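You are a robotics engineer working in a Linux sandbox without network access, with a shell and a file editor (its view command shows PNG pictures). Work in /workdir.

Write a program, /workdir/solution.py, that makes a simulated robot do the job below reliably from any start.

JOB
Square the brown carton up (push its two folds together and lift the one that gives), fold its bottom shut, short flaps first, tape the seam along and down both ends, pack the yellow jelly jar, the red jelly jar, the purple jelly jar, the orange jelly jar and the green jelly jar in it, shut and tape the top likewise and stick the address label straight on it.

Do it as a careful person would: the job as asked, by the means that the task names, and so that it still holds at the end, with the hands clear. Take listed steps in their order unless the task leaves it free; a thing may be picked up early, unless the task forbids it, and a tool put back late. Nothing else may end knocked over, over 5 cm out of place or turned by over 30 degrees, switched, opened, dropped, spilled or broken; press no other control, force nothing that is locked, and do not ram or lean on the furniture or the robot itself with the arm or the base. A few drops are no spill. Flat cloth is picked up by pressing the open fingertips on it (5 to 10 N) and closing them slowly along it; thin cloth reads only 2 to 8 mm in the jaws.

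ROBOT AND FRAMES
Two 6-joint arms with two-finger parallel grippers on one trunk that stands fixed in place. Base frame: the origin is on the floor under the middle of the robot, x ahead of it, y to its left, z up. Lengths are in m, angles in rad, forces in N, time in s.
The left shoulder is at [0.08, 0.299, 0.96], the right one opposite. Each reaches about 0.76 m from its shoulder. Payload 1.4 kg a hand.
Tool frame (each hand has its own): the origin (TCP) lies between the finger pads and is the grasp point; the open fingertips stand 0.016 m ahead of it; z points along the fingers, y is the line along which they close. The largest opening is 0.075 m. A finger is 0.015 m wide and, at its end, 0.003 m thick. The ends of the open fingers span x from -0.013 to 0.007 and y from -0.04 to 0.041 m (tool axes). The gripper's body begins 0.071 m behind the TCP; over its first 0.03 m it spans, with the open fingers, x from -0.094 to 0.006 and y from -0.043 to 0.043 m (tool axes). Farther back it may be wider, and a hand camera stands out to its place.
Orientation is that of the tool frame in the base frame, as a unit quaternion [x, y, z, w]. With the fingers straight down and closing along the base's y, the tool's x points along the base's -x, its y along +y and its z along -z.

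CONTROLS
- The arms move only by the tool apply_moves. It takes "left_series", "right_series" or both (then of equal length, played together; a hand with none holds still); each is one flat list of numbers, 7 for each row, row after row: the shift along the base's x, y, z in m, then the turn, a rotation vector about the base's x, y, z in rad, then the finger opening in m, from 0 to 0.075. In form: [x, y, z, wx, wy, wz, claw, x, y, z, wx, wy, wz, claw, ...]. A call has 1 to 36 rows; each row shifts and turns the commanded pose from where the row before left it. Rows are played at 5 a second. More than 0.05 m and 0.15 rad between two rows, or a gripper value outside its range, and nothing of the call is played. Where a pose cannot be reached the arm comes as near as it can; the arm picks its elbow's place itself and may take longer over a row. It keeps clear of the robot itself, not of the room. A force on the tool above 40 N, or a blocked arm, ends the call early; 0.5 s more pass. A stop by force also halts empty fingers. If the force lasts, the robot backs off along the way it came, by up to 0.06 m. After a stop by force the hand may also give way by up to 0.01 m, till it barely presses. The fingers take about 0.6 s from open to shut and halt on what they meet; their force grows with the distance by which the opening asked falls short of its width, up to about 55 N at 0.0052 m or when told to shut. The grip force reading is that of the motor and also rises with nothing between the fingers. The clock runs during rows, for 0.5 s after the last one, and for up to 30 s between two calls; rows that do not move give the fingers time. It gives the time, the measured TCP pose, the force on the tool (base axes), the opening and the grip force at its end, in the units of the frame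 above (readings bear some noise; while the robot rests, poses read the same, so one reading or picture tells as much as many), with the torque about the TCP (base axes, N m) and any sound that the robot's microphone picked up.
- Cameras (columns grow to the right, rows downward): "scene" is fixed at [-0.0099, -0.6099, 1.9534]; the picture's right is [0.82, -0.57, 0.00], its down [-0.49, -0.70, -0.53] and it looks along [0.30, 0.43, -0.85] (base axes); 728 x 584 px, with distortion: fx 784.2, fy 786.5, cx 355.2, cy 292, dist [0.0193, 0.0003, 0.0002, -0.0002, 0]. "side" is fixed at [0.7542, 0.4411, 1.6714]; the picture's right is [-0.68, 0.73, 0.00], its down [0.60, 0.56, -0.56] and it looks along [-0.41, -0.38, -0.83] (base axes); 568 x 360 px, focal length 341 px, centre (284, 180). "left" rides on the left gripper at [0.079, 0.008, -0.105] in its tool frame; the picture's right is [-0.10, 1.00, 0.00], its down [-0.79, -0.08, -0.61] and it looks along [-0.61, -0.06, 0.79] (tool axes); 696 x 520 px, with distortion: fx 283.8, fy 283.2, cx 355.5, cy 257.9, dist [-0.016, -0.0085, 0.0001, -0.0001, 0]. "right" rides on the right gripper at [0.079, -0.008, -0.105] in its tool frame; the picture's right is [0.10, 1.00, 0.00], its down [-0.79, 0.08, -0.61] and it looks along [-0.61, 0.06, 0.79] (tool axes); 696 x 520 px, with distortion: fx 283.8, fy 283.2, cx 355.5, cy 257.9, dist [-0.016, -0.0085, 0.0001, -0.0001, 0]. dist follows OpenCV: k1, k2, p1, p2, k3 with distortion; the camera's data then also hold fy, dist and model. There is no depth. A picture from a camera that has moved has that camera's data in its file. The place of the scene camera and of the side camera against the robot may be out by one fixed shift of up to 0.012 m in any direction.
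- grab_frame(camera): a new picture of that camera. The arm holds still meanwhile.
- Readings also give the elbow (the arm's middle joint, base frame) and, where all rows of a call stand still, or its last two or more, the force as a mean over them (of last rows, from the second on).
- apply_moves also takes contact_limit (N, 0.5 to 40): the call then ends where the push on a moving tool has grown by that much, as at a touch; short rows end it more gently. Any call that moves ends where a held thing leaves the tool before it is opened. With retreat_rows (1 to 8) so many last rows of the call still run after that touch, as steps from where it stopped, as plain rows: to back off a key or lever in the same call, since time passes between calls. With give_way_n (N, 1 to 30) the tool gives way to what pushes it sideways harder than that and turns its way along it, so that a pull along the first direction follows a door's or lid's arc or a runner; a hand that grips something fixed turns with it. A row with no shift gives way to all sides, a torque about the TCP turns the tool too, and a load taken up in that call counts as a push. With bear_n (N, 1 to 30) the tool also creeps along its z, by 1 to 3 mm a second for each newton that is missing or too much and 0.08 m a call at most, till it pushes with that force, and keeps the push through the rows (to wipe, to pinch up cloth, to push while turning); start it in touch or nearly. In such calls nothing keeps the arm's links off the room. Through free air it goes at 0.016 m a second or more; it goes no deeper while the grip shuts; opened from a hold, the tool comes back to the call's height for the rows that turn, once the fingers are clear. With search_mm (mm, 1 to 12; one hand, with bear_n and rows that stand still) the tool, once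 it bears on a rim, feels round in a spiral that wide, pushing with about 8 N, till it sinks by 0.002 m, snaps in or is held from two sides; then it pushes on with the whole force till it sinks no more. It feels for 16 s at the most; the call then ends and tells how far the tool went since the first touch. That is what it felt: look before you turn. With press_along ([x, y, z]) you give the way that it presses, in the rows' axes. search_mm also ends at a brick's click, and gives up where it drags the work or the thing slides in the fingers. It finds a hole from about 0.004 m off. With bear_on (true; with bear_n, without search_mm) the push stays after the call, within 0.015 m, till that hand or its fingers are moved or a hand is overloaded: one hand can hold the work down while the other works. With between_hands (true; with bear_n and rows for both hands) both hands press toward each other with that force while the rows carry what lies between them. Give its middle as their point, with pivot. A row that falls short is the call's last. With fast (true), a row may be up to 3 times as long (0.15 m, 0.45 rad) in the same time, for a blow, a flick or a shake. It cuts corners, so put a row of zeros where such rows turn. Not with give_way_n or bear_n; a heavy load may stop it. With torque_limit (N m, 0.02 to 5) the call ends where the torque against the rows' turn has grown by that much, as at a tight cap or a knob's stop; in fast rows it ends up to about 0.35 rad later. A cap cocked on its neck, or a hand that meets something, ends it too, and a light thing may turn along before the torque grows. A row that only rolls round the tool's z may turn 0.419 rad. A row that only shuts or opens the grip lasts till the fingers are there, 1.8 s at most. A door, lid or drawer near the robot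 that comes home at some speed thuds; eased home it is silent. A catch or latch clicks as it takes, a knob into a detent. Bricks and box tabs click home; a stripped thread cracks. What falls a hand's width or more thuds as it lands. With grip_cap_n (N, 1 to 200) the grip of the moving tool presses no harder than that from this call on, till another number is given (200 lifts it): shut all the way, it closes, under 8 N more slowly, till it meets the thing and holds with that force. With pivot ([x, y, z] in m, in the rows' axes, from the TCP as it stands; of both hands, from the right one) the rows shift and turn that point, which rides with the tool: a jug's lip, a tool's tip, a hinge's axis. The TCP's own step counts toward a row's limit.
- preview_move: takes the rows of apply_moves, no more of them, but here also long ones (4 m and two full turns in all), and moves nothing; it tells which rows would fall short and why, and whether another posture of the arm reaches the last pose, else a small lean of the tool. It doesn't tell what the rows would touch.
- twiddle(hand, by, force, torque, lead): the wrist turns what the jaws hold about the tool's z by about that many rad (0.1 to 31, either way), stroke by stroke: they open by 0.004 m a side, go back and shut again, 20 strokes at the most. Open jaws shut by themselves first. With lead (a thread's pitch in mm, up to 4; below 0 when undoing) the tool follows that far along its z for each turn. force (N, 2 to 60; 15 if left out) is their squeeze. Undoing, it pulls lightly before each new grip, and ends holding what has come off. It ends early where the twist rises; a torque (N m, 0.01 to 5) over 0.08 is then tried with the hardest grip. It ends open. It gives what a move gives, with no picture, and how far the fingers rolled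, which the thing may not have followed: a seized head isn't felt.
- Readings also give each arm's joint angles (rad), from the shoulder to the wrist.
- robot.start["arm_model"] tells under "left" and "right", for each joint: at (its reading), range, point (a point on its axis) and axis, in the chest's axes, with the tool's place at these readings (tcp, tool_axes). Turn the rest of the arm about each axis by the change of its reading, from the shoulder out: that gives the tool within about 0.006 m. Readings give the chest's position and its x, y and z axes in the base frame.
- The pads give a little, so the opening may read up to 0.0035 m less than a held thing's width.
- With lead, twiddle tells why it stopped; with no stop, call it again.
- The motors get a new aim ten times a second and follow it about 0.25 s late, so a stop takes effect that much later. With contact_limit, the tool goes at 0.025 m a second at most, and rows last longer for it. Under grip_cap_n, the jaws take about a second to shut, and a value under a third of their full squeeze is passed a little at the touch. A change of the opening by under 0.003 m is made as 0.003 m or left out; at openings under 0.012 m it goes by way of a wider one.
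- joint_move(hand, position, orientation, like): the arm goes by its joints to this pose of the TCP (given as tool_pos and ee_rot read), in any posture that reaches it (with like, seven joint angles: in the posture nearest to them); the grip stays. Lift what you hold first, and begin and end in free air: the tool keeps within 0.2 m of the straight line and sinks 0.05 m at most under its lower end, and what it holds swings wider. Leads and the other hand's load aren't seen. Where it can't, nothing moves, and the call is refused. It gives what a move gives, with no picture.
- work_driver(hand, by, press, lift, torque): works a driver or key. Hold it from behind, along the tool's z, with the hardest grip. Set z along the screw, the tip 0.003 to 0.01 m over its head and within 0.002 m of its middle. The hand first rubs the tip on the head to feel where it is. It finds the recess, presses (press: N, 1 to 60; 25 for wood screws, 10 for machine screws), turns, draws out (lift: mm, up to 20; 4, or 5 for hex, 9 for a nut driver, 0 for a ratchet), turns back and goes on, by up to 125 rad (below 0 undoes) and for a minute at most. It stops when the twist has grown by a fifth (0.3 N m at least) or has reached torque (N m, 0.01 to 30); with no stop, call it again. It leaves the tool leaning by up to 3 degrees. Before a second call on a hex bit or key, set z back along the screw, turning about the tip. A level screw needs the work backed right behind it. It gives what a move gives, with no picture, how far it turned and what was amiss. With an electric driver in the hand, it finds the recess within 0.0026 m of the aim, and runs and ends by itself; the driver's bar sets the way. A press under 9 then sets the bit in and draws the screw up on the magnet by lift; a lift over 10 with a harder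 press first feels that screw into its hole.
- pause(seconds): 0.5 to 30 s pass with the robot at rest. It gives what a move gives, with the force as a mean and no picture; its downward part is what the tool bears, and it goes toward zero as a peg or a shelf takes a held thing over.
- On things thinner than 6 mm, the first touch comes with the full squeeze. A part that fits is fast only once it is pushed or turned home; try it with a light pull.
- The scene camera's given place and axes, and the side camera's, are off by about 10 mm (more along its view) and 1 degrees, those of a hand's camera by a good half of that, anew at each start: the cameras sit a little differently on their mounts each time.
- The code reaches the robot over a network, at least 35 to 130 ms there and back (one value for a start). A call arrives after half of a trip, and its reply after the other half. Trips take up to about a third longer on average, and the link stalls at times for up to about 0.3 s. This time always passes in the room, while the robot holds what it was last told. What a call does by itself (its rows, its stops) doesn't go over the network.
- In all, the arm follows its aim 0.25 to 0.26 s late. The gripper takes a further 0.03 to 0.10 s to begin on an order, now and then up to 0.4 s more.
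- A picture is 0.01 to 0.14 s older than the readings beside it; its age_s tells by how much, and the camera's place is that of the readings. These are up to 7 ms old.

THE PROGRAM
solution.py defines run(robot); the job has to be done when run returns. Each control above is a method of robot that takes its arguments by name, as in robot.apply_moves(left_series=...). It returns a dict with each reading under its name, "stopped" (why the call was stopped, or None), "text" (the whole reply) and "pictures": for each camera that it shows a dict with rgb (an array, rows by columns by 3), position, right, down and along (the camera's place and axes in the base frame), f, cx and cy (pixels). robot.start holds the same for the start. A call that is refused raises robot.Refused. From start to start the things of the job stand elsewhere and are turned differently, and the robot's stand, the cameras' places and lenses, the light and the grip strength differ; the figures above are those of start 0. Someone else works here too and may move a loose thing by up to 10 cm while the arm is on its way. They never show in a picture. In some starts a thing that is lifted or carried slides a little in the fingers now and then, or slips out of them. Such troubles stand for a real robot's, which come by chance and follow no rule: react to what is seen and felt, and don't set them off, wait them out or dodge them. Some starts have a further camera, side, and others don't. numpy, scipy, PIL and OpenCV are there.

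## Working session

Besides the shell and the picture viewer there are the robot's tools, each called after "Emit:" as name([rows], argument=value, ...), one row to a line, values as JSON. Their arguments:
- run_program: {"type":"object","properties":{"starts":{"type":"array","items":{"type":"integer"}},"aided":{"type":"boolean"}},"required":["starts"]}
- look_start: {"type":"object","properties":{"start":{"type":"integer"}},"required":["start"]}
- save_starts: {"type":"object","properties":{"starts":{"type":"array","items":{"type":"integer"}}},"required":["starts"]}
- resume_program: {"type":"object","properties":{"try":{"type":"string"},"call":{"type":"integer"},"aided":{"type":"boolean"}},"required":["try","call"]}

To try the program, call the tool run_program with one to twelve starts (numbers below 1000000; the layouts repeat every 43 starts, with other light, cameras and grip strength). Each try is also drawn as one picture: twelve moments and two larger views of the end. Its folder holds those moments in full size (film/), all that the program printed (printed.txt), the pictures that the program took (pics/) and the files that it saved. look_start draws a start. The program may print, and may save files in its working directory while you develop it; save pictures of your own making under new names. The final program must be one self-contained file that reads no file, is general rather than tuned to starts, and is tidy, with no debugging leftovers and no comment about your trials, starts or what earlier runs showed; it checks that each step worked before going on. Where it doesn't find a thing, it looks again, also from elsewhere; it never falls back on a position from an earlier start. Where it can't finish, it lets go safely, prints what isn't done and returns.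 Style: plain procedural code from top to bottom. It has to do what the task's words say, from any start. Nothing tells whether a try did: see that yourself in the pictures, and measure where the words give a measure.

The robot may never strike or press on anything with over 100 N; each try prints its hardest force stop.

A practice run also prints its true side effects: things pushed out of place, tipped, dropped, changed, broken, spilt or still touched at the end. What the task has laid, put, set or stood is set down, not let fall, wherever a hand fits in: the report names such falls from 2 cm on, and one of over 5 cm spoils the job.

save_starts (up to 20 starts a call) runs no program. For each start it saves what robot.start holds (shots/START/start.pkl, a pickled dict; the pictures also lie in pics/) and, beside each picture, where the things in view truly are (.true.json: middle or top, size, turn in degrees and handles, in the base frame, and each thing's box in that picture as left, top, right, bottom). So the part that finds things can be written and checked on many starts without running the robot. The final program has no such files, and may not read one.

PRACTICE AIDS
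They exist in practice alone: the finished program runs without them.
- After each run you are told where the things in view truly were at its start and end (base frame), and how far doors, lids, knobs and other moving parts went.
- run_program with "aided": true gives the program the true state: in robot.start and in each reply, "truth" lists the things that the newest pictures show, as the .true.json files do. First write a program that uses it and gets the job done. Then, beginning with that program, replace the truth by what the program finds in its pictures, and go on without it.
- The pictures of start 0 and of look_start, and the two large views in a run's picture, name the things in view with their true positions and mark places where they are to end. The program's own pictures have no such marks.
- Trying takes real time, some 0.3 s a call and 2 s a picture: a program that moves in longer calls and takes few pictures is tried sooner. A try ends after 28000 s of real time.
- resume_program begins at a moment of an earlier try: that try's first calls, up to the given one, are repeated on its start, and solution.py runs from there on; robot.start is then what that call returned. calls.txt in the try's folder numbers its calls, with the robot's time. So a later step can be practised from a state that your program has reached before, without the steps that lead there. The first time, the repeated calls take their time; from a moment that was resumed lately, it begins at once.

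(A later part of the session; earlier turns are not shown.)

```bash
cd /workdir && cat src/a_base.py src/b_motion.py
```

```text
from types import SimpleNamespace

import cv2
import numpy as np
from scipy import ndimage
from scipy.linalg import block_diag
from scipy.optimize import least_squares
from scipy.sparse import coo_matrix
from scipy.sparse.csgraph import connected_components
from scipy.spatial.distance import cdist
from scipy.spatial.transform import Rotation

LEFT, RIGHT, SCENE = "left", "right", "scene"
HANDS = (LEFT, RIGHT)
SIDE, OTHER = {LEFT: 1.0, RIGHT: -1.0}, {LEFT: RIGHT, RIGHT: LEFT}
EX, EY, EZ = np.eye(3)
rad = np.radians


# ---------------------------------------------------------------- small geometry

def vec(*values):
    return np.array(values, float)


def unit(v):
    return np.asarray(v, float) / np.linalg.norm(v)


def turn(rotvec):
    return Rotation.from_rotvec(rotvec).as_matrix()


def rotvec(R):
    return Rotation.from_matrix(R).as_rotvec()


def rot_x(a):
    c, s = np.cos(a), np.sin(a)
    return np.array([[1, 0, 0], [0, c, -s], [0, s, c]])


def rot_y(a):
    c, s = np.cos(a), np.sin(a)
    return np.array([[c, 0, s], [0, 1, 0], [-s, 0, c]])


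def rot_z(a):
    c, s = np.cos(a), np.sin(a)
    return np.array([[c, -s, 0], [s, c, 0], [0, 0, 1]])


def tool_axes(z, x):
    """Tool orientation with the fingers along z and the camera's side toward x."""
    z = unit(z)
    x = unit(np.asarray(x, float) - z * np.dot(x, z))
    return np.column_stack([x, np.cross(z, x), z])


def pointing(yaw=0.0, tilt=0.0, roll=0.0):
    """Fingers down, tilted outward along the heading yaw, then rolled (degrees)."""
    return rot_z(rad(yaw)) @ rot_y(-rad(tilt)) @ np.diag([-1.0, 1.0, -1.0]) @ rot_z(-rad(roll))


# ---------------------------------------------------------------- arm kinematics
# Joints: base yaw, shoulder, elbow, wrist pitch, wrist yaw, roll.

ARM_BASE = {LEFT: vec(0.06, 0.3, 0.96), RIGHT: vec(0.06, -0.3, 0.96)}
SHOULDER, UPPER_ARM, FOREARM, WRIST = 0.02, 0.264, vec(0.245, 0, 0.06), 0.074
WRIST_TO_TCP = vec(0.044, 0, 0.1663)
TOOL_AT_ZERO = rot_y(np.pi / 2)
JOINT_LOW = vec(-2.5, -1.536, 0.035, -1.536, -1.536, -2.059)
JOINT_HIGH = vec(2.5, 2.059, 3.054, 1.536, 1.536, 2.059)
BACKLASH = rad([0.135, 0, 0, 0, 0.03, 0.035])
STIFFNESS, LEVERS = vec(80, 80, 80, 10, 10, 10), vec(0.6, 0.6, 0.55, 0.26, 0.19, 0.08)
FLEX = rad([0.03, 0.03, 0.025, 0.25, 0.65, 0.3])
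WIDE, TIP, NO_PUSH, NO_LOAD = 0.075, vec(0, 0, 0.016), np.zeros(6), (0.0, np.zeros(3))


def links(hand, q):
    """Shoulder, elbow and wrist with the axes of the links that follow them, then the tool's pose."""
    A = rot_z(q[0])
    shoulder, upper = ARM_BASE[hand] + A[:, 0] * SHOULDER, A @ rot_y(q[1])
    elbow, fore = shoulder + upper[:, 2] * UPPER_ARM, upper @ rot_y(q[2] - np.pi / 2)
    wrist, last = elbow + fore @ FOREARM, fore @ rot_y(q[3])
    R = last @ rot_z(q[4]) @ rot_x(q[5]) @ TOOL_AT_ZERO
    return (shoulder, upper), (elbow, fore), (wrist, last), (wrist + last[:, 0] * WRIST + R @ WRIST_TO_TCP, R)


def forward(hand, q):
    return links(hand, q)[3]


def inverse(hand, p, R):
    """Joint angles for a pose, and by how much the arm could still stretch."""
    w = p - R @ WRIST_TO_TCP - ARM_BASE[hand]
    yaw = np.arctan2(w[1], w[0])
    M = rot_z(-yaw) @ R @ TOOL_AT_ZERO.T
    side = np.arcsin(np.clip(M[1, 0], -1, 1))
    pitch = (np.arctan2(-M[2, 0], M[0, 0]) + np.pi / 2) % (2 * np.pi) - np.pi / 2
    N = (rot_y(pitch) @ rot_z(side)).T @ M
    out = np.hypot(w[0], w[1]) - WRIST * np.cos(pitch) - SHOULDER
    up = w[2] + WRIST * np.sin(pitch)
    a, b, d = UPPER_ARM, np.linalg.norm(FOREARM), np.hypot(out, up)
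    shoulder = np.pi / 2 - np.arctan2(up, out) - np.arccos(np.clip((a * a + d * d - b * b) / (2 * a * d), -1, 1))
    elbow = np.arccos(np.clip((d * d - a * a - b * b) / (2 * a * b), -1, 1)) + np.arctan2(FOREARM[2], FOREARM[0])
    q = vec(yaw, shoulder, elbow, pitch - shoulder - elbow + np.pi / 2, side, np.arctan2(N[2, 1], N[1, 1]))
    return q, a + b - d


def joint_readings(hand, reply):
    j, s = reply[hand + "_joint angles"], SIDE[hand]
    return vec(-s * j[0], j[1], j[3], j[4], s * (j[5] - np.pi / 2), -s * j[6])


def sag(q):
    """How far the links hang behind their motors under the arm's own weight."""
    forearm = q[1] + q[2] - np.pi / 2
    pitch = forearm + q[3]
    on_yaw = -0.48 * np.sin(pitch) * np.sin(q[4])
    on_pitch = np.cos(pitch) * (1.14 + 0.48 * np.cos(q[4]))
    on_elbow = on_pitch + 20.3 * (rot_y(forearm) @ FOREARM)[0]
    on_shoulder = on_elbow + 8.5 * np.sin(q[1])
    return rad([0, 0.3 + 0.03 * on_shoulder, 0.15 + 0.025 * on_elbow, 0.25 * on_pitch + 0.15 * np.tanh(on_pitch / 0.03),
                0.65 * on_yaw + 0.06 * np.tanh(on_yaw / 0.03), 0])


# ---------------------------------------------------------------- cameras

def lens(picture):
    K = np.array([[picture["f"], 0, picture["cx"]], [0, picture.get("fy", picture["f"]), picture["cy"]], [0, 0, 1]])
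    return K, np.array(picture.get("dist", np.zeros(5)), float)


def camera_axes(picture):
    return Rotation.from_matrix(np.column_stack([picture["right"], picture["down"], picture["along"]])).as_matrix()


def normalised(picture, pixels):
    K, dist = lens(picture)
    xy = cv2.undistortPoints(np.asarray(pixels, float).reshape(-1, 1, 2), K, dist).reshape(-1, 2)
    return np.column_stack([xy, np.ones(len(xy))])


def features(picture):
    grey = cv2.createCLAHE(2.0, (6, 6)).apply(cv2.cvtColor(picture["rgb"], cv2.COLOR_RGB2GRAY))
    mask = np.full(grey.shape, 255, np.uint8)
    fingers = np.array([[-105, -55], [-55, -55], [-60, 100], [50, 100], [45, -55], [95, -55],
                        [235, 110], [205, 400], [-235, 400], [-255, 110]])
    cv2.fillPoly(mask, [(fingers * picture["f"] / 284 + [picture["cx"], picture["cy"]]).astype(np.int32)], 0)
    points, descriptors = cv2.SIFT_create(1800, contrastThreshold=0.02).detectAndCompute(grey, mask)
    if len(points) < 10:
        return np.zeros((0, 3)), np.zeros((0, 128), np.float32)
    return normalised(picture, [k.pt for k in points]), np.sqrt(descriptors / descriptors.sum(1, keepdims=True))


def matches(a, b):
    """Index pairs of the features that two pictures share and that fit one rigid motion."""
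    if min(len(a[0]), len(b[0])) < 10:
        return []
    likeness = a[1] @ b[1].T
    rows, best = np.arange(len(likeness)), likeness.argmax(1)
    mutual = likeness.argmax(0)[best] == rows
    first = likeness[rows, best].copy()
    likeness[rows, best] = 0
    keep = np.flatnonzero(mutual & (1 - first < 0.6 * (1 - likeness.max(1))))
    if len(keep) < 15:
        return []
    _, fits = cv2.findEssentialMat(a[0][keep, :2], b[0][best[keep], :2], np.eye(3), cv2.RANSAC, 0.999, 0.003, 400)
    if fits is None or fits.sum() < 12:
        return []
    return [(k, best[k]) for k in keep[fits[:, 0] > 0]]


def tracks(views):
    """For each feature seen in several views: its ray in each view, and which views show it."""
    found = [features(v) for v in views]
    first = np.cumsum([0] + [len(f[0]) for f in found])
    links = np.array([(first[i] + a, first[j] + b) for i in range(len(views)) for j in range(i)
                      for a, b in matches(found[i], found[j])], int).reshape(-1, 2)
    count, track = connected_components(coo_matrix((np.ones(len(links)), links.T), (first[-1], first[-1])), False)
    view = np.repeat(np.arange(len(views)), np.diff(first))
    rays, seen = np.ones((count, len(views), 3)), np.zeros((count, len(views)), int)
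    rays[track, view] = np.vstack([f[0] for f in found])
    np.add.at(seen, (track, view), 1)
    keep = (seen.max(1) == 1) & (seen.sum(1) >= 2)
    return rays[keep], seen[keep] > 0


def hand_camera_pose(view, errors):
    """True place and axes of a hand's camera, given that arm's twelve errors."""
    q = view["joints"]
    p, R = forward(view["hand"], q + sag(q) + view["slack"] + errors[:6])
    return p + R @ (view["mount"][0] + errors[6:9]), R @ turn(errors[9:12]) @ view["mount"][1]


def solve_errors(views):
    """Bundle adjustment: the joint offsets and camera mounts under which all shared features line up."""
    n = len(views)
    rays, seen = tracks(views)
    spread = np.r_[np.tile(np.r_[rad([2, 0.2, 0.2, 4, 4, 3]), [0.004] * 3, rad([0.5] * 3)], 2),
                   np.tile([0.0003] * 3 + [0.001] * 3, n)]

    def poses(x):
        out = [hand_camera_pose(v, x[:12] if v["hand"] == LEFT else x[12:24]) for v in views]
        own = x[24:].reshape(n, 6)
        return np.array([c for c, _ in out]) + own[:, :3], turn(own[:, 3:]) @ np.array([A for _, A in out])

    x = np.zeros(len(spread))
    for step, scale in enumerate(np.repeat([20, 8, 3, 1.5, 1.0, 0.7, 0.7], 4)):
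        place, axes = poses(x)
        if step <= 16 and step % 4 == 0:
            d = np.einsum("nij,pnj->pni", axes, rays / np.linalg.norm(rays, axis=2, keepdims=True))
            across = (np.eye(3) - d[..., None] * d[..., None, :]) * seen[..., None, None]
            points = np.linalg.solve(across.sum(1) + 1e-9 * np.eye(3), (across @ place[..., None]).sum(1))[..., 0]
        offset = points[:, None] - place
        local = np.einsum("nji,pnj->pni", axes, offset)
        depth = np.maximum(local[..., 2:], 0.05)
        miss = 284 * (local[..., :2] / depth - rays[..., :2])
        size = np.linalg.norm(miss, axis=2)
        ahead = ~(seen & (local[..., 2] < 0.08)).any(1, keepdims=True)
        w = seen * ahead / np.hypot(scale, size)
        by_point = 284 * (w[..., None] / depth)[..., None] * (
            axes.transpose(0, 2, 1)[:, :2] - (local[..., :2] / depth)[..., None] * axes[:, None, :, 2])
        by_pose = np.concatenate([-by_point, np.cross(by_point, offset[:, :, None])], 3)
        miss *= w[..., None]
        slack = np.linalg.inv(np.einsum("pnki,pnkj->pij", by_point, by_point) + 0.25 * np.eye(3))
        shared = np.einsum("pnki,pnkj->pnij", by_pose, by_point).reshape(len(rays), 6 * n, 3)
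        pull = np.einsum("pnki,pnk->pi", by_point, miss)
        H = block_diag(*np.einsum("pnki,pnkj->nij", by_pose, by_pose)) - np.tensordot(shared @ slack, shared, ([0, 2], [0, 2]))
        g = np.einsum("pnki,pnk->ni", by_pose, miss).ravel() - np.einsum("pai,pi->a", shared @ slack, pull)
        chain = np.eye(6 * n, len(x), 24)
        for k in range(24):
            p, A = poses(x + 1e-5 * (np.arange(len(x)) == k))
            chain[:, k] = np.column_stack([p - place, rotvec(A @ axes.transpose(0, 2, 1))]).ravel() / 1e-5
        H = chain.T @ H @ chain + np.diag(spread ** -2)
        dx = -np.linalg.solve(H, chain.T @ g + x / spread ** 2)
        x += dx
        points -= np.einsum("pij,pj->pi", slack, pull + np.einsum("pai,a->pi", shared, chain @ dx))
    fits = seen & ahead & (size < 1.0)
    return {LEFT: x[:12], RIGHT: x[12:24]}, np.linalg.inv(H)[:24, :24], points[fits.sum(1) >= 3]


# ---------------------------------------------------------------- moving the arms
# Poses are given as they truly are; the arm's errors are taken out on the way to the robot.

S = SimpleNamespace()


class Trouble(Exception):
    """A step did not work."""


def begin(robot):
    S.robot, S.reply, S.box, S.things = robot, robot.start, None, {}
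    S.errors = {LEFT: np.zeros(12), RIGHT: np.zeros(12), SCENE: np.zeros(6)}
    S.joints = {h: joint_readings(h, S.reply) for h in HANDS}
    S.slack = {h: np.zeros(6) for h in HANDS}
    S.trim = {h: np.zeros(6) for h in HANDS}
    S.load = {h: NO_LOAD for h in HANDS}
    S.held = {h: balls() for h in HANDS}
    S.adrift = set()
    S.aim = {h: (None, None, WIDE, NO_PUSH) for h in HANDS}
    S.command = {h: read_pose(h) for h in HANDS}
    S.aim = {h: (*where(h), min(opening(h), WIDE), NO_PUSH) for h in HANDS}


def call(name, **arguments):
    reply = getattr(S.robot, name)(**arguments)
    S.reply = {**S.reply, **reply} if name == "grab_frame" else reply
    for h in HANDS:
        q = joint_readings(h, S.reply)
        S.slack[h] = np.clip(S.slack[h] - (q - S.joints[h]), -BACKLASH, BACKLASH)
        S.joints[h] = q
    return reply


def read_pose(hand):
    return np.array(S.reply[hand + "_tool_pos"]), Rotation.from_quat(S.reply[hand + "_ee_rot"]).as_matrix()


def where(hand):
    q = S.joints[hand]
    return forward(hand, q + sag(q) + S.slack[hand] + S.errors[hand][:6] - FLEX * torques(hand, q, S.aim[hand][3]))


def opening(hand):
    return S.reply[hand + "_opening"]


def force(hand):
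    return np.array(S.reply.get(hand + "_mean force", S.reply[hand + "_ft_force"]))


def motor_angles(hand, p, R):
    q, stretch = inverse(hand, p, R)
    return q - sag(q) - S.errors[hand][:6], stretch


def reserve(hand, p, R):
    """Least distance of any joint from its limit at this pose; below zero it is out of reach."""
    q, stretch = motor_angles(hand, p, R)
    return min((q - JOINT_LOW).min(), (JOINT_HIGH - q).min(), 8 * stretch)


def jacobian(hand, q):
    """Motion of the fingertips and turn of the hand per joint."""
    p, R = forward(hand, q)
    moved = [forward(hand, q + 1e-5 * d) for d in np.eye(6)]
    return np.column_stack([np.r_[p1 - p + (R1 - R) @ TIP, rotvec(R1 @ R.T)] for p1, R1 in moved]) / 1e-5


def torques(hand, q, push):
    """What the joints exert to push with the fingertips and to bear the hand's load."""
    weight, middle = S.load[hand]
    lever = forward(hand, q)[1] @ (middle - TIP)
    return jacobian(hand, q).T @ (push + weight * np.r_[EZ, np.cross(lever, EZ)])


def command_for(hand, p, R, push):
    """The pose to command so that the soft arm rests at p, R while it exerts push."""
    q = motor_angles(hand, p, R)[0]
    if push.any() or S.load[hand][0]:
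        q = q + torques(hand, q, push) * (1 / STIFFNESS + FLEX)
    return forward(hand, np.clip(q + S.trim[hand], JOINT_LOW, JOINT_HIGH))


def pose(hand, p=None, R=None, claw=None, push=None):
    """A waypoint; what is left out stays as the hand is aimed now."""
    if push is not None and len(push) == 3:
        push = np.r_[push, 0, 0, 0]
    return tuple(old if new is None else new for old, new in zip(S.aim[hand], (p, R, claw, push)))


def blend(a, b, share):
    return a[0] + share * (b[0] - a[0]), turn(share * rotvec(b[1] @ a[1].T)) @ a[1]


def between(a, b, share):
    return *blend(a, b, share), b[2], a[3] + share * (b[3] - a[3])


def rows_along(paths, speed):
    """Rows for hands that pass their waypoints together, at speed m/s."""
    rows, last = {h: [] for h in paths}, {h: S.aim[h] for h in paths}
    for k in range(max(map(len, paths.values()))):
        goal = {h: path[min(k, len(path) - 1)] for h, path in paths.items()}
        count = max(max(np.linalg.norm(goal[h][0] - last[h][0]) / (speed / 5), np.linalg.norm(goal[h][3] - last[h][3]) / 3,
                        np.linalg.norm(rotvec(goal[h][1] @ last[h][1].T)) / min(0.13, 0.05 + speed / 2)) for h in paths)
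        count = max(1, int(np.ceil(count - 1e-6)))
        for h in paths:
            rows[h] += [between(last[h], goal[h], (i + 1) / count) for i in range(count)]
        last = goal
    return rows


def swing(hand, goal, start=None):
    """Waypoints that take the arm to a pose by turning each joint evenly."""
    q0, q1 = (inverse(hand, *w[:2])[0] for w in (start or S.aim[hand], goal))
    return [(*forward(hand, q), *goal[2:]) for q in np.linspace(q0, q1, 1 + max(1, int(abs(q1 - q0).max() / 0.25)))[1:]]


def play(rows, **options):
    """Plays the rows and tells why they were stopped, or None."""
    for first in range(0, len(next(iter(rows.values()))), 36):
        series, commands = {}, {}
        for h in rows:
            commands[h], numbers = [S.command[h]], []
            for p, R, claw, push in rows[h][first:first + 36]:
                (p0, R0), (p1, R1) = commands[h][-1], command_for(h, p, R, push)
                share = 1 / max(1, np.linalg.norm(p1 - p0) / 0.049, np.linalg.norm(rotvec(R1 @ R0.T)) / 0.148)
                shift, spin = share * (p1 - p0), share * rotvec(R1 @ R0.T)
                commands[h].append((p0 + shift, turn(spin) @ R0))
                numbers += [*shift, *spin, np.clip(claw, 0, WIDE)]
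            series[h + "_series"] = [float(v) for v in numbers]
        stopped = call("apply_moves", **series, **options)["stopped"]
        for h in rows:
            aims = [S.aim[h]] + rows[h][first:first + 36]
            S.command[h], S.aim[h] = commands[h][-1], aims[-1]
            if stopped or any(key.startswith(h + " hand out of reach") for key in S.reply):
                S.adrift.add(h)
            if stopped:
                S.command[h] = read_pose(h)
                S.aim[h], S.trim[h] = (*where(h), aims[-1][2], NO_PUSH), np.zeros(6)
        if stopped:
            return stopped
    return None


def move_both(paths, speed=0.2, **options):
    return play(rows_along(paths, speed), **options)


def move(hand, *path, speed=0.2, **options):
    return move_both({hand: path}, speed, **options)


def go(hand, p=None, R=None, claw=None, push=None, speed=0.2, **options):
    return move(hand, pose(hand, p, R, claw, push), speed=speed, **options)


def shift(hand, by, **options):
    return go(hand, S.aim[hand][0] + by, **options)


def miss(hand):
    """By how much the fingertips and the hand's turn fall short of their aim, apart from the way that it pushes."""
    (p, R), (goal, axes, _, push) = where(hand), S.aim[hand]
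    short = goal - p + (axes - R) @ TIP
    if push[:3].any():
        short -= unit(push[:3]) * (short @ unit(push[:3]))
    return np.r_[short, rotvec(axes @ R.T)]


def settle(*hands, within=0.0015, most=6):
    """Nudges the motors, with up to most newtons, until friction and load no longer keep the hands off their aims."""
    for _ in range(5):
        off = [h for h in hands if np.linalg.norm(miss(h) * (1, 1, 1, 0.1, 0.1, 0.1)) > within]
        if not off:
            return
        for h in off:
            J = jacobian(h, S.joints[h])
            trim = S.trim[h] + 0.8 * np.linalg.solve(J.T @ J + 1e-5 * np.eye(6), J.T @ miss(h))
            S.trim[h] = trim / max(1, np.max(abs(trim * STIFFNESS) / (most * LEVERS)))
        move_both({h: [S.aim[h]] * 2 for h in off})


def ease(*hands):
    """The hands stay, but push no more."""
    for hand in hands:
        S.trim[hand] = np.zeros(6)
    move_both({h: [pose(h, push=NO_PUSH)] * 2 for h in hands})


def anchor(hand):
    """In free air: makes the robot's commanded pose known again."""
    S.adrift.discard(hand)
    S.trim[hand], S.aim[hand] = np.zeros(6), (*where(hand), S.aim[hand][2], NO_PUSH)
    S.command[hand] = p, R = command_for(hand, *S.aim[hand][:2], NO_PUSH)
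    call("joint_move", hand=hand, position=p.tolist(), orientation=Rotation.from_matrix(R).as_quat().tolist())


def look(camera, picture=None):
    """A picture with what is needed to place it."""
    view = dict(picture or call("grab_frame", camera=camera)["pictures"][camera], hand=camera)
    view["smooth"] = cv2.GaussianBlur(view["rgb"].astype(np.float32), (0, 0), 0.7)
    view["arms"] = np.vstack([pose_balls(h, (*where(h), opening(h))) for h in HANDS if h != camera])
    if camera in HANDS:
        q = S.joints[camera]
        p, R = forward(camera, q)
        view.update(joints=q, slack=S.slack[camera] - FLEX * torques(camera, q, S.aim[camera][3]), claw=opening(camera),
                    mount=(R.T @ (view["position"] - p), R.T @ camera_axes(view)))
    return place_view(view)


def place_view(view):
    errors = S.errors[view["hand"]]
    if view["hand"] in HANDS:
        view["place"], view["axes"] = hand_camera_pose(view, errors)
    else:
        view["place"], view["axes"] = view["position"] + errors[:3], turn(errors[3:]) @ camera_axes(view)
    view["free"] = free_pixels(view)
    return view


# x, y, z of the left hand, its tilt outward, its lean and its roll; the right hand mirrors them.
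SURVEY = [(0.29, 0.42, 1.00, -8, 0, -35), (0.29, 0.44, 0.95, 25, -15, 10), (0.43, 0.34, 1.04, 30, -15, -50),
          (0.35, 0.24, 0.95, 35, -35, -90), (0.39, 0.15, 0.97, 10, -30, -70), (0.47, 0.20, 1.02, 27, -5, 80),
          (0.37, 0.27, 0.93, 25, -10, 70), (0.24, 0.23, 0.95, 50, 25, 80), (0.30, 0.22, 1.02, 5, 10, 0)]


def survey_pose(hand, x, y, z, tilt, lean, roll):
    s = SIDE[hand]
    R = rot_z(np.arctan2(s * (y - 0.3), x - 0.06)) @ rot_y(-rad(tilt)) @ rot_x(rad(s * lean)) @ pointing() @ rot_z(rad(s * roll))
    return vec(x, s * y, z), R, WIDE, NO_PUSH


def calibrate():
    """Looks over the table from many sides and learns the arms' errors from the pictures."""
    views = [look(h, S.robot.start["pictures"][h]) for h in HANDS]
    for entry in SURVEY:
        move_both({h: [survey_pose(h, *entry)] * 2 for h in HANDS})
        views += [look(h) for h in HANDS]
    errors, S.doubt, S.points = solve_errors(views)
    S.errors.update(errors)
    S.aim = {h: (*where(h), WIDE, NO_PUSH) for h in HANDS}
    return [place_view(v) for v in views]
```

```bash
cd /workdir && cat src/c_room.py src/d_carton.py src/g_plan.py src/h_look.py
```

```text
# ---------------------------------------------------------------- keeping clear
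# The arms are balls (x, y, z, radius); everything else is boxes (middle, axes, half sizes).

def balls(*rows):
    return np.array(rows, float).reshape(-1, 4)


UPPER_BALLS = balls(*[(0, 0, z, 0.045) for z in (0.09, 0.15, 0.21, 0.264)])
FORE_BALLS = balls(*[(x, 0, 0.06, 0.036) for x in (0.03, 0.08, 0.13, 0.18)])
WRIST_BALLS = balls((0, 0.015, 0, 0.04), (0, -0.015, 0, 0.04), (0.03, 0, 0.06, 0.03), (WRIST, 0, 0.07, 0.04))
PALM_BALLS = balls(*[(x, y, -0.058, 0.02) for x in (-0.01, -0.044, -0.078) for y in (-0.028, 0.028)],
                   *[(-0.044, 0, z, 0.036) for z in (-0.09, -0.125, -0.16, -0.185)],
                   (0.015, 0, -0.112, 0.012), (0.045, 0, -0.112, 0.012), (0.085, 0.01, -0.112, 0.024), (0.085, -0.01, -0.112, 0.024))
FINGER_BALLS = balls((0, 0.002, 0.011, 0.006), *[(x, 0.006, -0.004, 0.008) for x in (0.001, -0.014, -0.029)],
                     *[(x, 0.01, -0.022, 0.012) for x in (-0.003, -0.027, -0.05)],
                     *[(x, 0.015, -0.039, 0.016) for x in (-0.007, -0.04, -0.074)])
ROBOT_BOXES = [(vec(0, 0, 0.76), np.eye(3), vec(0.15, 0.41, 0.1)), (vec(-0.02, 0, 1.1), np.eye(3), vec(0.1, 0.12, 0.3))]


def placed(group, p, R):
    return np.column_stack([group[:, :3] @ R.T + p, group[:, 3]])


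def arm_balls(hand, q, claw):
    finger = FINGER_BALLS + (0, claw / 2, 0, 0)
    tool = np.vstack([PALM_BALLS, finger, finger * (1, -1, 1, 1), S.held[hand]])
    return np.vstack([placed(g, *frame) for g, frame in zip((UPPER_BALLS, FORE_BALLS, WRIST_BALLS, tool), links(hand, q))])


def pose_balls(hand, waypoint):
    return arm_balls(hand, inverse(hand, *waypoint[:2])[0], waypoint[2])


def gaps(group, boxes, others=balls()):
    """For each ball, its distance from the nearest box or other ball."""
    gap = np.full(group.shape[:-1], 1.0)
    for middle, axes, half in boxes:
        out = abs((group[..., :3] - middle) @ axes) - half
        gap = np.minimum(gap, np.linalg.norm(np.maximum(out, 0), axis=-1) + np.minimum(out.max(-1), 0))
    if len(others):
        apart = cdist(group[..., :3].reshape(-1, 3), others[:, :3]) - others[:, 3]
        gap = np.minimum(gap, apart.min(1).reshape(gap.shape))
    return gap - group[..., 3]


def slab(top, beyond=-1.0):
    return vec(beyond + 1, 0, top - 0.5), np.eye(3), vec(1, 2, 0.5)


def other_arm(hand):
    return pose_balls(OTHER[hand], S.aim[OTHER[hand]])


def route(hand, goal):
    """Joint angles of a short way to the goal on which every part of the arm keeps or gains room."""
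    claw = max(goal[2], S.aim[hand][2])
    ends = np.array([inverse(hand, *w[:2])[0] for w in (S.aim[hand], goal)])
    groups = [([slab(S.table + CLUTTER, 0.26), slab(S.table + 0.3, BACK)], balls()), (ROBOT_BOXES, balls()),
              (carton_boxes(), balls()), ([], other_arm(hand))]
    at_ends = np.array([arm_balls(hand, q, claw) for q in ends])
    room_at_ends = [gaps(at_ends, *g) for g in groups]

    def cost(vias):
        corners = np.vstack([ends[0], vias, ends[1]])
        steps = abs(np.diff(corners, axis=0)).max(1)
        way = np.vstack([np.linspace(a, b, 2 + int(d / 0.09))[1:] for a, b, d in zip(corners, corners[1:], steps)])
        swept = np.array([arm_balls(hand, q, claw) for q in way])
        away = np.linalg.norm(swept[:, None, :, :3] - at_ends[:, :, :3], axis=3)
        outward = np.einsum("nbi,in->nb", swept[:, 12:, :2] - ARM_BASE[hand][:2], [np.cos(way[:, 0]), np.sin(way[:, 0])])
        lack = max(0, (0.06 + swept[:, 12:, 3] - outward).max())
        for group, room in zip(groups, room_at_ends):
            need = np.minimum(0.03, (room - 0.006 + 0.15 * away).min(1))
            lack += max(0, (need - gaps(swept, *group)).max())
        return lack, steps.sum()

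    low, high = JOINT_LOW + 0.15 + S.errors[hand][:6], JOINT_HIGH - 0.15 + S.errors[hand][:6]
    best = np.linspace(*ends, 4)[1:3]
    lack, length = cost(best)
    chance = np.random.default_rng(0)
    for attempt in range(600):
        if lack < 0.001 and (attempt == 0 or attempt > 40):
            break
        change = chance.normal(0, chance.choice([0.04, 0.12, 0.35]), (2, 6)) * chance.integers(0, 2, (2, 6))
        trial = np.clip(best + (change[0] if attempt % 3 == 0 else change), low, high)
        result = cost(trial)
        if 100 * result[0] + result[1] < 100 * lack + length:
            best, (lack, length) = trial, result
    if lack > 0.012:
        raise Trouble(f"no free way for the {hand} arm")
    return np.vstack([ends[0], best, ends[1]])


def travel(hand, goal, speed=0.25):
    """Takes the hand through free air to a pose."""
    if hand in S.adrift:
        anchor(hand)
    corners = route(hand, goal)
    way = np.vstack([np.linspace(a, b, 2 + int(abs(b - a).max() / 0.12))[1:] for a, b in zip(corners, corners[1:])])
    S.trim[hand] = np.zeros(6)
    return move(hand, *[(*forward(hand, q), goal[2], NO_PUSH) for q in way], speed=speed)


# ---------------------------------------------------------------- the carton's shape
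# Its frame: u along the seam, w across it, z out of the opening that is worked on, origin in that opening's middle.
# Flaps, in this order: at -u, +u (the short ones), -w, +w (the long ones); they stand at 0 and lie shut at 90 degrees.

HALF_LENGTH, HALF_WIDTH, WALL, FLAP, CARD = 0.11, 0.075, 0.101, 0.076, 0.0035
CLUTTER, BACK = 0.075, 0.7
LYING, STANDING = rot_x(np.pi / 2), np.eye(3)


def carton(x, y, table, yaw, skew, flaps, stance, under):
    """The carton at rest on the table, with its walls and flaps as boxes."""
    across = vec(np.cos(rad(skew)), np.sin(rad(skew)), 0)
    aslant = vec(across[1], -across[0], 0)
    parts = []
    for k, (to, along, half, out) in enumerate([(-HALF_LENGTH * EX, across, HALF_WIDTH, -aslant), (HALF_LENGTH * EX, across, HALF_WIDTH, aslant),
                                                (-HALF_WIDTH * across, EX, HALF_LENGTH, -EY), (HALF_WIDTH * across, EX, HALF_LENGTH, EY)]):
        sunk = CARD * (k < 2)
        parts.append((to + out * CARD / 2 - EZ * WALL / 2, (along, EZ, out), (half, WALL / 2 - sunk)))
        for up, a, hinge in ((EZ, rad(flaps[k]), 0), (-EZ, rad(under), WALL)):
            lies, face = up * np.cos(a) - out * np.sin(a), out * np.cos(a) + up * np.sin(a)
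            parts.append((to - EZ * hinge - up * sunk + face * CARD / 2 + lies * FLAP / 2, (along, lies, face), (half - 0.003, FLAP / 2)))
    axes = rot_z(rad(yaw)) @ stance
    height = CARD + (HALF_WIDTH * across[1] if stance[2, 2] < 0.5 else WALL + (FLAP - CARD) * (under < 45))
    middle = vec(x, y, table + height)
    boxes = [(middle + axes @ m, axes @ np.array(A).T, vec(*half, CARD / 2)) for m, A, half in parts]
    return SimpleNamespace(middle=middle, axes=axes, table=table, yaw=yaw, skew=skew, flaps=np.array(flaps, float),
                           stance=stance, under=under, boxes=boxes)


def carton_boxes():
    return S.box.boxes if S.box else []


# ---------------------------------------------------------------- choosing poses

def frame(middle, axes):
    return SimpleNamespace(middle=middle, axes=axes)


def on(base, tip, R, claw=0.0, push=(0, 0, 0)):
    """A waypoint in a frame such as the carton's: the fingertips' place, the hand's axes, its opening and its push."""
    R = base.axes @ R
    return base.middle + base.axes @ tip - R @ TIP, R, claw, np.r_[base.axes @ push, 0, 0, 0]


def tip_in(base, hand):
    p, R = where(hand)
    return (p + R @ TIP - base.middle) @ base.axes


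def backed(waypoint, by):
    p, R, claw, _ = waypoint
    return p - by * R[:, 2], R, claw, NO_PUSH


def thing_boxes(*but):
    return [box for name, known in S.things.items() if name not in but for box in known.boxes]


def spare(hand, waypoints, boxes=(), others=balls()):
    """How well the arm fits at these poses: 1 is amply, below 0 not at all."""
    least = min(min(reserve(hand, *w[:2]) for w in waypoints) / 0.12, 1)
    if least < 0:
        return least - 10
    group = np.array([pose_balls(hand, w) for w in waypoints])
    room = gaps(group, [*boxes, *ROBOT_BOXES, slab(S.table - 0.005), slab(S.table + 0.3, BACK + 0.03)], others)
    return min(least, (room / np.minimum(0.4 * group[..., 3], 0.01)).min())


def choose(options, worth, enough=0.8):
    """The first option that is good enough, or else the best one, with its worth."""
    best = (None, -np.inf)
    for option in options:
        value = worth(option)
        if value > best[1]:
            best = (option, value)
        if value >= enough:
            break
    return best


# ---------------------------------------------------------------- looking

CAMERAS, USUAL_TABLE = (LEFT, RIGHT, SCENE), 0.735


def rest_pose(hand):
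    """Out of the way, with the camera on the working place."""
    return vec(0.28, 0.28 * SIDE[hand], S.table + 0.27), pointing(-45 * SIDE[hand], 22), WIDE, NO_PUSH


def rest(*hands):
    for hand in hands:
        travel(hand, rest_pose(hand))


def look_around():
    """Pictures from many sides, taken with the hands that hold nothing."""
    views = []
    for hand in (h for h in HANDS if S.aim[h][2] > 0 or not S.load[h][0]):
        for entry in SURVEY[1:7]:
            if spare(hand, [survey_pose(hand, *entry)], carton_boxes(), other_arm(hand)) >= 1:
                travel(hand, survey_pose(hand, *entry))
                views.append(look(hand))
        rest(hand)
    return views + [look(SCENE)]


def survey():
    views = calibrate()
    S.table = USUAL_TABLE
    for _ in range(2):
        S.box = S.box or find_flat_carton(views, S.table, 0.01)
        S.table = S.box.table if S.box else S.table
        for name in (GUN, LABEL, *JARS):
            found = S.things.get(name) or find_thing(views, name)
            if found:
                S.things[name] = found
        missing = [name for name in (GUN, LABEL, *JARS) if name not in S.things] + ["carton"] * (not S.box)
        if not missing:
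            break
        views += [v for v in look_around() if v["hand"] in HANDS]
    else:
        raise Trouble("not found: " + ", ".join(missing))
    rest(*HANDS)
    place_scene_camera(look(SCENE))


def see_carton(place=0.008, yaw=3, skew=0, flaps=0, cameras=CAMERAS):
    """Brings what is known of the carton up to date."""
    expect(table=S.table)
    box, score = follow_carton([look(c) for c in cameras], S.box, place, yaw, skew, flaps)
    if score < 0.42:
        box, score = follow_carton([look(c) for c in CAMERAS], S.box, 0.05, 15, 2 * skew, 2 * np.asarray(flaps))
    if score < 0.42:
        raise Trouble("the carton is not to be seen")
    S.box = box


def expect(**changes):
    """Notes what a step should have done to the carton."""
    box = S.box
    S.box = carton(**{**dict(x=box.middle[0], y=box.middle[1], table=box.table, yaw=box.yaw, skew=box.skew, flaps=box.flaps,
                             stance=box.stance, under=box.under), **changes})
```

```bash
cd /workdir && cat src/i_open.py src/j_close.py
```

```text
# ---------------------------------------------------------------- squaring the carton up
# The lying carton's level frame: origin on the table at the near end of the right wall's lower crease, x into the carton, y to the left.

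LIP, PIN, PUSHER, FOLD_ARC, OVERBEND, SPRUNG_BACK = -FLAP, 0.09, -0.0635, 0.145, 110, 43


def ground(box):
    axes = rot_z(rad(box.yaw + 90))
    return frame(vec(*box.boxes[6][0][:2], box.table) - axes @ vec(WALL / 2, HALF_LENGTH, 0), axes)


def lying(floor, skew):
    middle = floor.middle + floor.axes[:, 1] * (HALF_LENGTH - HALF_WIDTH * np.cos(rad(skew)))
    return carton(*middle[:2], floor.middle[2], np.degrees(rotvec(floor.axes)[2]) - 90, skew, [0] * 4, LYING, 0)


def pin_pose(floor, tilt, inside, z, push=(0, 0, 0)):
    return on(floor, (LIP + inside, PIN, z), pointing(0, tilt, -90), 0.0, push)


def fold_pose(floor, R, angle, push=(0, 0, 0), off=0.0):
    a = rad(angle)
    return on(floor, (PUSHER, -0.011 - off - FOLD_ARC * np.cos(a), max(0.007, FOLD_ARC * np.sin(a) - 0.003)), R, 0.0, push)


def opening_hands(floor):
    """The left hand's tilt and the right hand's axes for opening the carton there, and how well all of it fits."""
    boxes = thing_boxes()
    edges = np.vstack([box_edges(lying(floor, skew).boxes)[0] for skew in (2, 90, OVERBEND)])
    free = gaps(np.c_[edges, np.zeros(len(edges))], boxes).min() / 0.01
    if free < 0.3:
        return None, None, free - 20
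    tilt, left = choose((36, 44), lambda t: spare(LEFT, [pin_pose(floor, t, 0, 0.004)], boxes))
    pinning = pose_balls(LEFT, pin_pose(floor, tilt, 0, 0.004))
    R, right = choose([pointing(h, t, -90) for h, t in ((95, 40), (105, 36), (115, 36), (80, 36), (100, 28))], lambda R: min(
        spare(RIGHT, [fold_pose(floor, R, 0, off=0.02), fold_pose(floor, R, 0), fold_pose(floor, R, 60)], boxes, pinning),
        spare(RIGHT, [fold_pose(floor, R, OVERBEND)], boxes, pinning - (0, 0, 0, 0.012))))
    return tilt, R, min(free, left, right, flap_grip(lying(floor, SPRUNG_BACK))[1])


def sliding_hands(floor, z, press):
    return {h: on(floor, (-0.02, y, z), pointing(-25 * SIDE[h], 18, -60 * SIDE[h]), 0.0, (0, 0, -press)) for h, y in ((LEFT, 0.16), (RIGHT, -0.08))}


def slide_carton():
    """Slides the flat carton under two fingertips to the nearest place where there is room to open it."""
    start, edge = ground(S.box), min(0.335, box_edges(S.box.boxes, 3)[0][:, 0].min())
    middle, boxes = S.box.middle * (1, 1, 0), thing_boxes()

    def moved(x, y, yaw, share=1.0):
        Q = rot_z(rad(share * yaw))
        return frame(middle + share * vec(x, y, 0) + Q @ (start.middle - middle), Q @ start.axes)

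    def worth(by):
        if any(by) and min((moved(*by).middle + moved(*by).axes @ (LIP, y, 0))[0] for y in (PIN, -0.15)) < edge:
            return -30
        edges = np.vstack([box_edges(lying(moved(*by, share), 2).boxes)[0] for share in (0.3, 0.6)])
        if any(by) and gaps(np.c_[edges, np.zeros(len(edges))], boxes).min() < 0.003:
            return -30
        return opening_hands(moved(*by))[2] + 0.3 * (not any(by))

    options = [(x, y, yaw) for x in np.arange(-6, 4) * 0.02 for y in np.arange(-4, 10) * 0.02 for yaw in range(-40, 41, 10)]
    by, value = choose(sorted(options, key=lambda o: np.hypot(o[0], o[1]) + abs(o[2]) * 0.002), worth)
    note("slide", by, round(value, 2))
    if not any(by):
        return False
    for hand, goal in sliding_hands(start, 0.04, 0).items():
        travel(hand, goal)
    steps = [sliding_hands(start, 0.009, 0), *[sliding_hands(moved(*by, share), 0.011, 4) for share in (0, 0.3, 0.6, 1, 1)]]
    move_both({h: [step[h] for step in steps] for h in HANDS}, speed=0.06)
    settle(*HANDS, within=0.003)
    ease(*HANDS)
    move_both({h: [goal] for h, goal in sliding_hands(moved(*by), 0.06, 0).items()}, speed=0.1)
    S.box = lying(moved(*by), 2)
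    see_carton(0.012, 4)
    return True


def pin_lip(floor, tilt):
    """Sets the left fingertips on the strip of the lower layer that stands out from under the upper one; tells if they are on it."""
    move(LEFT, pin_pose(floor, tilt, 0.02, 0.022), pin_pose(floor, tilt, 0.02, 0.012, (0, 0, -4)), speed=0.04)
    top = tip_in(floor, LEFT)[2]
    move(LEFT, pin_pose(floor, tilt, 0.02, top + 0.01), pin_pose(floor, tilt, -0.008, top + 0.01), pin_pose(floor, tilt, -0.008, top - 0.004), speed=0.06)
    settle(LEFT, within=0.001)
    move(LEFT, pin_pose(floor, tilt, 0.003, top - 0.004), pin_pose(floor, tilt, 0.009, top - 0.01), speed=0.015)
    go(LEFT, push=floor.axes @ (1, 0, -6))
    note("lip", top * 1000, tip_in(floor, LEFT) * 1000)
    return 0.005 < top - tip_in(floor, LEFT)[2] < 0.0092


def open_carton():
    """Holds the lower layer down and pushes the right fold up and over, so that the creases keep the carton open."""
    floor = ground(S.box)
    tilt, R, _ = opening_hands(floor)
    travel(LEFT, pin_pose(floor, tilt, -0.01, 0.045))
    travel(RIGHT, backed(fold_pose(floor, R, 0, off=0.015), 0.05))
    see_carton(0.004, 1)
    S.table, moved, floor = S.box.table, np.linalg.norm(ground(S.box).middle - floor.middle), ground(S.box)
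    if moved < 0.015 and pin_lip(floor, tilt):
        go(LEFT, push=floor.axes @ (3, 0, -20))
        see_carton(0.004, 1)
        floor = ground(S.box)
        move(RIGHT, fold_pose(floor, R, 0, off=0.005), speed=0.08)
        settle(RIGHT)
        move(RIGHT, fold_pose(floor, R, 0, off=-0.011), speed=0.02)
        move_both({RIGHT: [fold_pose(floor, R, 0, (0, 8, -1))], LEFT: [pose(LEFT, push=floor.axes @ (3, -4, -20))]})
        move(RIGHT, *[fold_pose(floor, R, a, (0, 8, 0)) for a in (6, 12, 20, 30, 40)], speed=0.04)
        note("fold", tip_in(floor, RIGHT) * 1000, force(RIGHT), tsum())
        move(RIGHT, *[fold_pose(floor, R, a, (0, f, 0)) for a, f in ((50, 7), (65, 5), (80, 5), (95, 5), (OVERBEND, 5))], speed=0.08)
        note("fold", tip_in(floor, RIGHT) * 1000, force(RIGHT), tsum())
        move(RIGHT, *[fold_pose(floor, R, a, (0, f, 0)) for a, f in ((100, 2), (85, 0), (70, 0), (50, 0))], fold_pose(floor, R, 45, off=0.05), speed=0.1)
    ease(LEFT)
    move(LEFT, pin_pose(floor, tilt, -0.02, 0.025), pin_pose(floor, tilt, -0.04, 0.06), speed=0.06)
    rest(LEFT)
    views = [look(camera) for camera in CAMERAS]
    S.box, _ = max((follow_carton(views, lying(floor, skew), 0.01, 3, spread, 2) for skew, spread in ((SPRUNG_BACK, 8), (2, 0))), key=lambda fit: fit[1])


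def flap_pose(base, skew, u, tilt, droop=0, claw=0.05):
    """The right hand on the long flap at +w, its jaws turned out of the flap's plane by droop."""
    place = vec(HALF_WIDTH * np.cos(rad(skew)) + u, HALF_WIDTH * np.sin(rad(skew)) + CARD / 2, FLAP - 0.017)
    return base.middle + base.axes @ place, base.axes @ rot_x(-rad(droop)) @ pointing(180, tilt), claw, NO_PUSH


def flap_grip(box):
    """The grip on the lying carton's upper flap as (place along it, tilt, droop), and how well it fits."""
    def worth(grip):
        goal = flap_pose(box, box.skew, *grip)
        return spare(RIGHT, [goal, backed(goal, 0.05)], thing_boxes())

    return choose([(0.025, tilt, droop) for droop in (12, 20, 30) for tilt in (40, 30, 50)], worth)


def body(box):
    return box.middle - box.axes[:, 2] * WALL / 2


def aloft(box, over, yaw, pitch, gap):
    """The carton's frame, tipped by pitch from standing, with its body over a place and its lowest corner by gap above the table."""
    corners = (np.vstack([m + (CORNERS * half) @ A.T for m, A, half in box.boxes]) - box.middle) @ box.axes
    axes = rot_z(rad(yaw)) @ rot_x(rad(pitch))
    return frame(vec(*(over + axes[:, 2] * WALL / 2)[:2], S.table + gap - (corners @ axes[2]).min()), axes)


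def holds(hand, least, most):
    return least < opening(hand) < most and S.reply[hand + "_gripper_force"] > 10


def stand_up(place, yaw):
    """Takes the lying carton by its upper flap, swings it under the hand and sets it down on its far end; the hand keeps hold."""
    grip, _ = flap_grip(S.box)
    travel(RIGHT, backed(flap_pose(S.box, S.box.skew, *grip), 0.05))
    see_carton(0.004, 1, 2, 2, (RIGHT, SCENE))
    box, (u, tilt, droop) = S.box, grip
    move(RIGHT, flap_pose(box, box.skew, *grip), speed=0.08)
    shift(RIGHT, 0.008 * EZ, speed=0.02, claw=0.0)
    shift(RIGHT, 0.012 * EZ, speed=0.03)
    note("flap", opening(RIGHT), S.reply["right_gripper_force"])
    goal = vec(*place, 0) + rot_z(rad(yaw)) @ (HALF_WIDTH * vec(-np.cos(rad(box.skew)), 1 - np.sin(rad(box.skew)), 0))
    steps = [aloft(box, body(box) + share * (goal - body(box)), box.yaw + share * (yaw - box.yaw), pitch * (90 - droop), gap)
             for share, pitch, gap in ((0, 1, 0.003), (0.1, 0.85, 0.03), (0.4, 0.55, 0.035), (0.8, 0.2, 0.035), (1, 0, 0.03), (1, 0, 0.012), (1, 0, -0.001))]
    path = [flap_pose(step, box.skew, u, tilt, claw=0.0) for step in steps]
    move(RIGHT, *path[:-1], speed=0.1)
    settle(RIGHT)
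    move(RIGHT, path[-1], speed=0.03)
    expect(x=goal[0], y=goal[1], yaw=yaw, stance=STANDING)
    see_carton(0.008, 3, 4, 4)


# ---------------------------------------------------------------- folding the flaps shut

LEFT_FLAP, RIGHT_FLAP, NEAR_FLAP, FAR_FLAP = range(4)
CREASE_MOMENT, FLAP_REST = (0.31, 0.31, 0.46, 0.46), 50
ACROSS_FLAT, ACROSS_WIDE, ENDWISE = pointing(90, 33, 90), pointing(90, 25), pointing(180, 55)
NEAR_CORNER, STRADDLE, ROOF_FORCE = 0.036, -0.028, 16


def at(u, w, z, R, claw=0.0, push=(0, 0, 0)):
    return on(S.box, (u, w, z), R, claw, push)


def on_flap(flap, angle, r, along, R, claw=0.0, press=0.0, off=0.0):
    """Fingertips on the outside of a flap that stands at this angle, r from its crease; of open jaws, the outer one."""
    out, a = (-EX, EX, -EY, EY)[flap], rad(angle)
    crease = out * HALF_LENGTH - CARD * EZ + along * EY if flap < NEAR_FLAP else out * HALF_WIDTH + along * EX
    face, lies = out * np.cos(a) + EZ * np.sin(a), EZ * np.cos(a) - out * np.sin(a)
    inward = -R[:, 1] * np.sign(R[:, 1] @ out) * claw / 2
    return at(*crease + r * lies + (0.005 + off) * face + inward, R, claw, -press * face)


def set_flap(flap, angle):
    expect(flaps=np.where(np.arange(4) == flap, angle, S.box.flaps))


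def braced(hand, path):
    """The hand's path, and one on which the other hand stays and takes up its level push."""
    p, R, claw, push = S.aim[OTHER[hand]]
    against = [np.r_[w[3][:2], 0, np.cross(w[0] - p, w[3][:3]) * EZ * holds(OTHER[hand], 0.001, 0.006)] for w in path]
    return {hand: path, OTHER[hand]: [(p, R, claw, push - a) for a in against]}


def fold(hand, flap, *touch, end=90, hold=0):
    """The fingertips follow a flap round its crease; they may then press it down to hold the carton."""
    start = S.box.flaps[flap]
    moment, ramp = (CREASE_MOMENT[flap], 15) if start < 10 else (0.85 * CREASE_MOMENT[flap], 35)
    move(hand, on_flap(flap, start, *touch, off=0.012), on_flap(flap, start, *touch, off=-0.002), speed=0.06)
    both = braced(hand, [on_flap(flap, a, *touch, press=moment / touch[0] * min(1, (a - start) / ramp)) for a in np.linspace(start, end, 9)[1:]])
    for k in (0, 2, 4, 6):
        if move_both({h: way[k:k + 2] for h, way in both.items()}, speed=0.04) or np.linalg.norm(where(hand)[0] - S.aim[hand][0]) > 0.035:
            raise Trouble("a flap did not fold")
    if hold:
        go(hand, push=-hold * EZ)
        settle(hand, within=0.004, most=4)
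    note("fold", flap, tip_in(S.box, hand) * 1000, tsum())
    set_flap(flap, end)


def unfold(hand, flap, *touch):
    """Lets the flap spring up, and stops clear of it."""
    S.trim[hand] = np.zeros(6)
    move(hand, on_flap(flap, FLAP_REST, *touch, off=0.015), speed=0.06)
    set_flap(flap, FLAP_REST)


def square_up():
    """While the right hand holds the far wall, the left one pushes the left flap round till the corners are square."""
    def pusher(skew, off, press):
        a = rad(skew)
        out = vec(-np.sin(a), np.cos(a), 0)
        return at(*vec(-HALF_LENGTH - NEAR_CORNER * np.cos(a), HALF_WIDTH - NEAR_CORNER * np.sin(a), 0.058) + off * out, ACROSS_FLAT, 0.0, -press * out)

    skew = S.box.skew
    middle = S.box.middle + S.box.axes @ (HALF_WIDTH * vec(np.cos(rad(skew)), np.sin(rad(skew)) - 1, 0))
    standing = S.box
    expect(x=middle[0], y=middle[1], skew=90)
    squared, first, S.box = S.box, pusher(skew, 0.04, 0), standing
    travel(LEFT, first)
    S.box = squared
    move(LEFT, pusher(skew, 0.006, 0), pusher((skew + 85) / 2, 0.006, 2), pusher(85, 0.006, 2), speed=0.05)


def pinch_flap(hand, u, w, z, R):
    """Takes an upright flap between the jaws."""
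    goal = at(*vec(u, w, z) + R @ TIP, R, 0.04)
    travel(hand, backed(goal, 0.05))
    move(hand, goal, speed=0.08)
    settle(hand, within=0.003)
    move(hand, *[pose(hand, claw=0.0)] * 3)
    if not holds(hand, 0.001, 0.006):
        raise Trouble("a flap was missed")


def let_go_of_flap(hand):
    ease(hand)
    move(hand, *[pose(hand, claw=0.02)] * 3)
    shift(hand, -0.055 * S.aim[hand][1][:, 2], speed=0.08)


def fold_short_flaps():
    """Each hand folds one while the other holds a long flap; the left hand ends with one under each finger."""
    square_up()
    fold(LEFT, LEFT_FLAP, 0.06, HALF_WIDTH - NEAR_CORNER, ACROSS_FLAT, end=100)
    unfold(LEFT, LEFT_FLAP, 0.055, 0.02, ACROSS_FLAT)
    shift(LEFT, 0.05 * EZ)
    see_carton(0.008, 3, 2, (8, 3, 3, 3))
    pinch_flap(LEFT, -0.05, -HALF_WIDTH - 0.008, 0.066, pointing(90, 9, -90))
    let_go_of_flap(RIGHT)
    see_carton(0.005, 2, 2, (5, 3, 3, 3))
    travel(RIGHT, on_flap(RIGHT_FLAP, S.box.flaps[RIGHT_FLAP], 0.062, -0.01, ENDWISE, off=0.025))
    fold(RIGHT, RIGHT_FLAP, 0.062, -0.01, ENDWISE, end=100)
    unfold(RIGHT, RIGHT_FLAP, 0.04, 0, ENDWISE)
    fold(RIGHT, RIGHT_FLAP, 0.028, 0, ENDWISE, end=92)
    let_go_of_flap(LEFT)
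    travel(LEFT, on_flap(LEFT_FLAP, FLAP_REST, 0.072, STRADDLE, ACROSS_WIDE, WIDE, off=0.025))
    see_carton(0.005, 2, 1, (6, 8, 2, 2))
    fold(LEFT, LEFT_FLAP, 0.071, STRADDLE, ACROSS_WIDE, WIDE)
    move(LEFT, at(0, STRADDLE, -0.005, ACROSS_WIDE, WIDE, (0, 0, -4)), speed=0.03)
    settle(LEFT, within=0.003, most=3)
    ease(RIGHT)
    move(RIGHT, at(0.1, 0, 0.02, ENDWISE), at(0.15, 0.02, 0.06, ENDWISE, 0.04), speed=0.07)
    expect(flaps=[95, 95, *S.box.flaps[2:]])
    see_carton(0.005, 2, 0, (5, 5, 2, 2))


def turn_far_flap(angle):
    (p, R), crease, u = where(RIGHT), S.box.middle + HALF_WIDTH * S.box.axes[:, 1], S.box.axes[:, 0]
    turns = np.linspace(0, rad(angle - S.box.flaps[FAR_FLAP]), 4)[1:]
    move(RIGHT, *[(crease + turn(u * a) @ (p - crease), turn(u * a) @ R, 0.0, np.r_[-2 * EZ, 0.35 * u]) for a in turns], speed=0.04)
    set_flap(FAR_FLAP, angle)


def fold_long_flaps():
    """The far flap is bent over the short ones first; the left hand ends holding both long flaps down near the left end."""
    pinch_flap(RIGHT, 0.088, HALF_WIDTH + CARD / 2, 0.052, pointing(180, 70))
    turn_far_flap(42)
    ease(LEFT)
    move(LEFT, at(0, STRADDLE, 0.01, ACROSS_WIDE, WIDE), at(0, STRADDLE - 0.02, 0.05, ACROSS_WIDE, WIDE), at(0, STRADDLE - 0.04, 0.1, ACROSS_WIDE, WIDE), speed=0.06)
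    touch = 0.06, 0.0, pointing(75, 35, 90)
    travel(LEFT, on_flap(NEAR_FLAP, S.box.flaps[NEAR_FLAP], *touch, off=0.025))
    fold(LEFT, NEAR_FLAP, *touch, hold=15)
    turn_far_flap(60)
    let_go_of_flap(RIGHT)
    expect(flaps=[90, 90, 90, 28])
    see_carton(0.005, 2, 0, (0, 0, 3, 6))
    touch = 0.058, 0.07, pointing(205, 50)
    travel(RIGHT, on_flap(FAR_FLAP, S.box.flaps[FAR_FLAP], *touch, off=0.025))
    fold(RIGHT, FAR_FLAP, *touch, hold=14)
    unfold(LEFT, NEAR_FLAP, 0.06, 0.0, pointing(75, 35, 90))
    touch = 0.056, -0.065, pointing(90, 8, -90), 0.036
    travel(LEFT, on_flap(NEAR_FLAP, FLAP_REST, *touch, off=0.025))
    see_carton(0.005, 2, 0, (0, 0, 6, 3))
    fold(LEFT, NEAR_FLAP, *touch, hold=ROOF_FORCE)
    ease(RIGHT)
    shift(RIGHT, S.box.axes @ (0.04, 0.02, 0.06), speed=0.06)
    see_carton(0.005, 2, 0, (0, 0, 3, 3))
```

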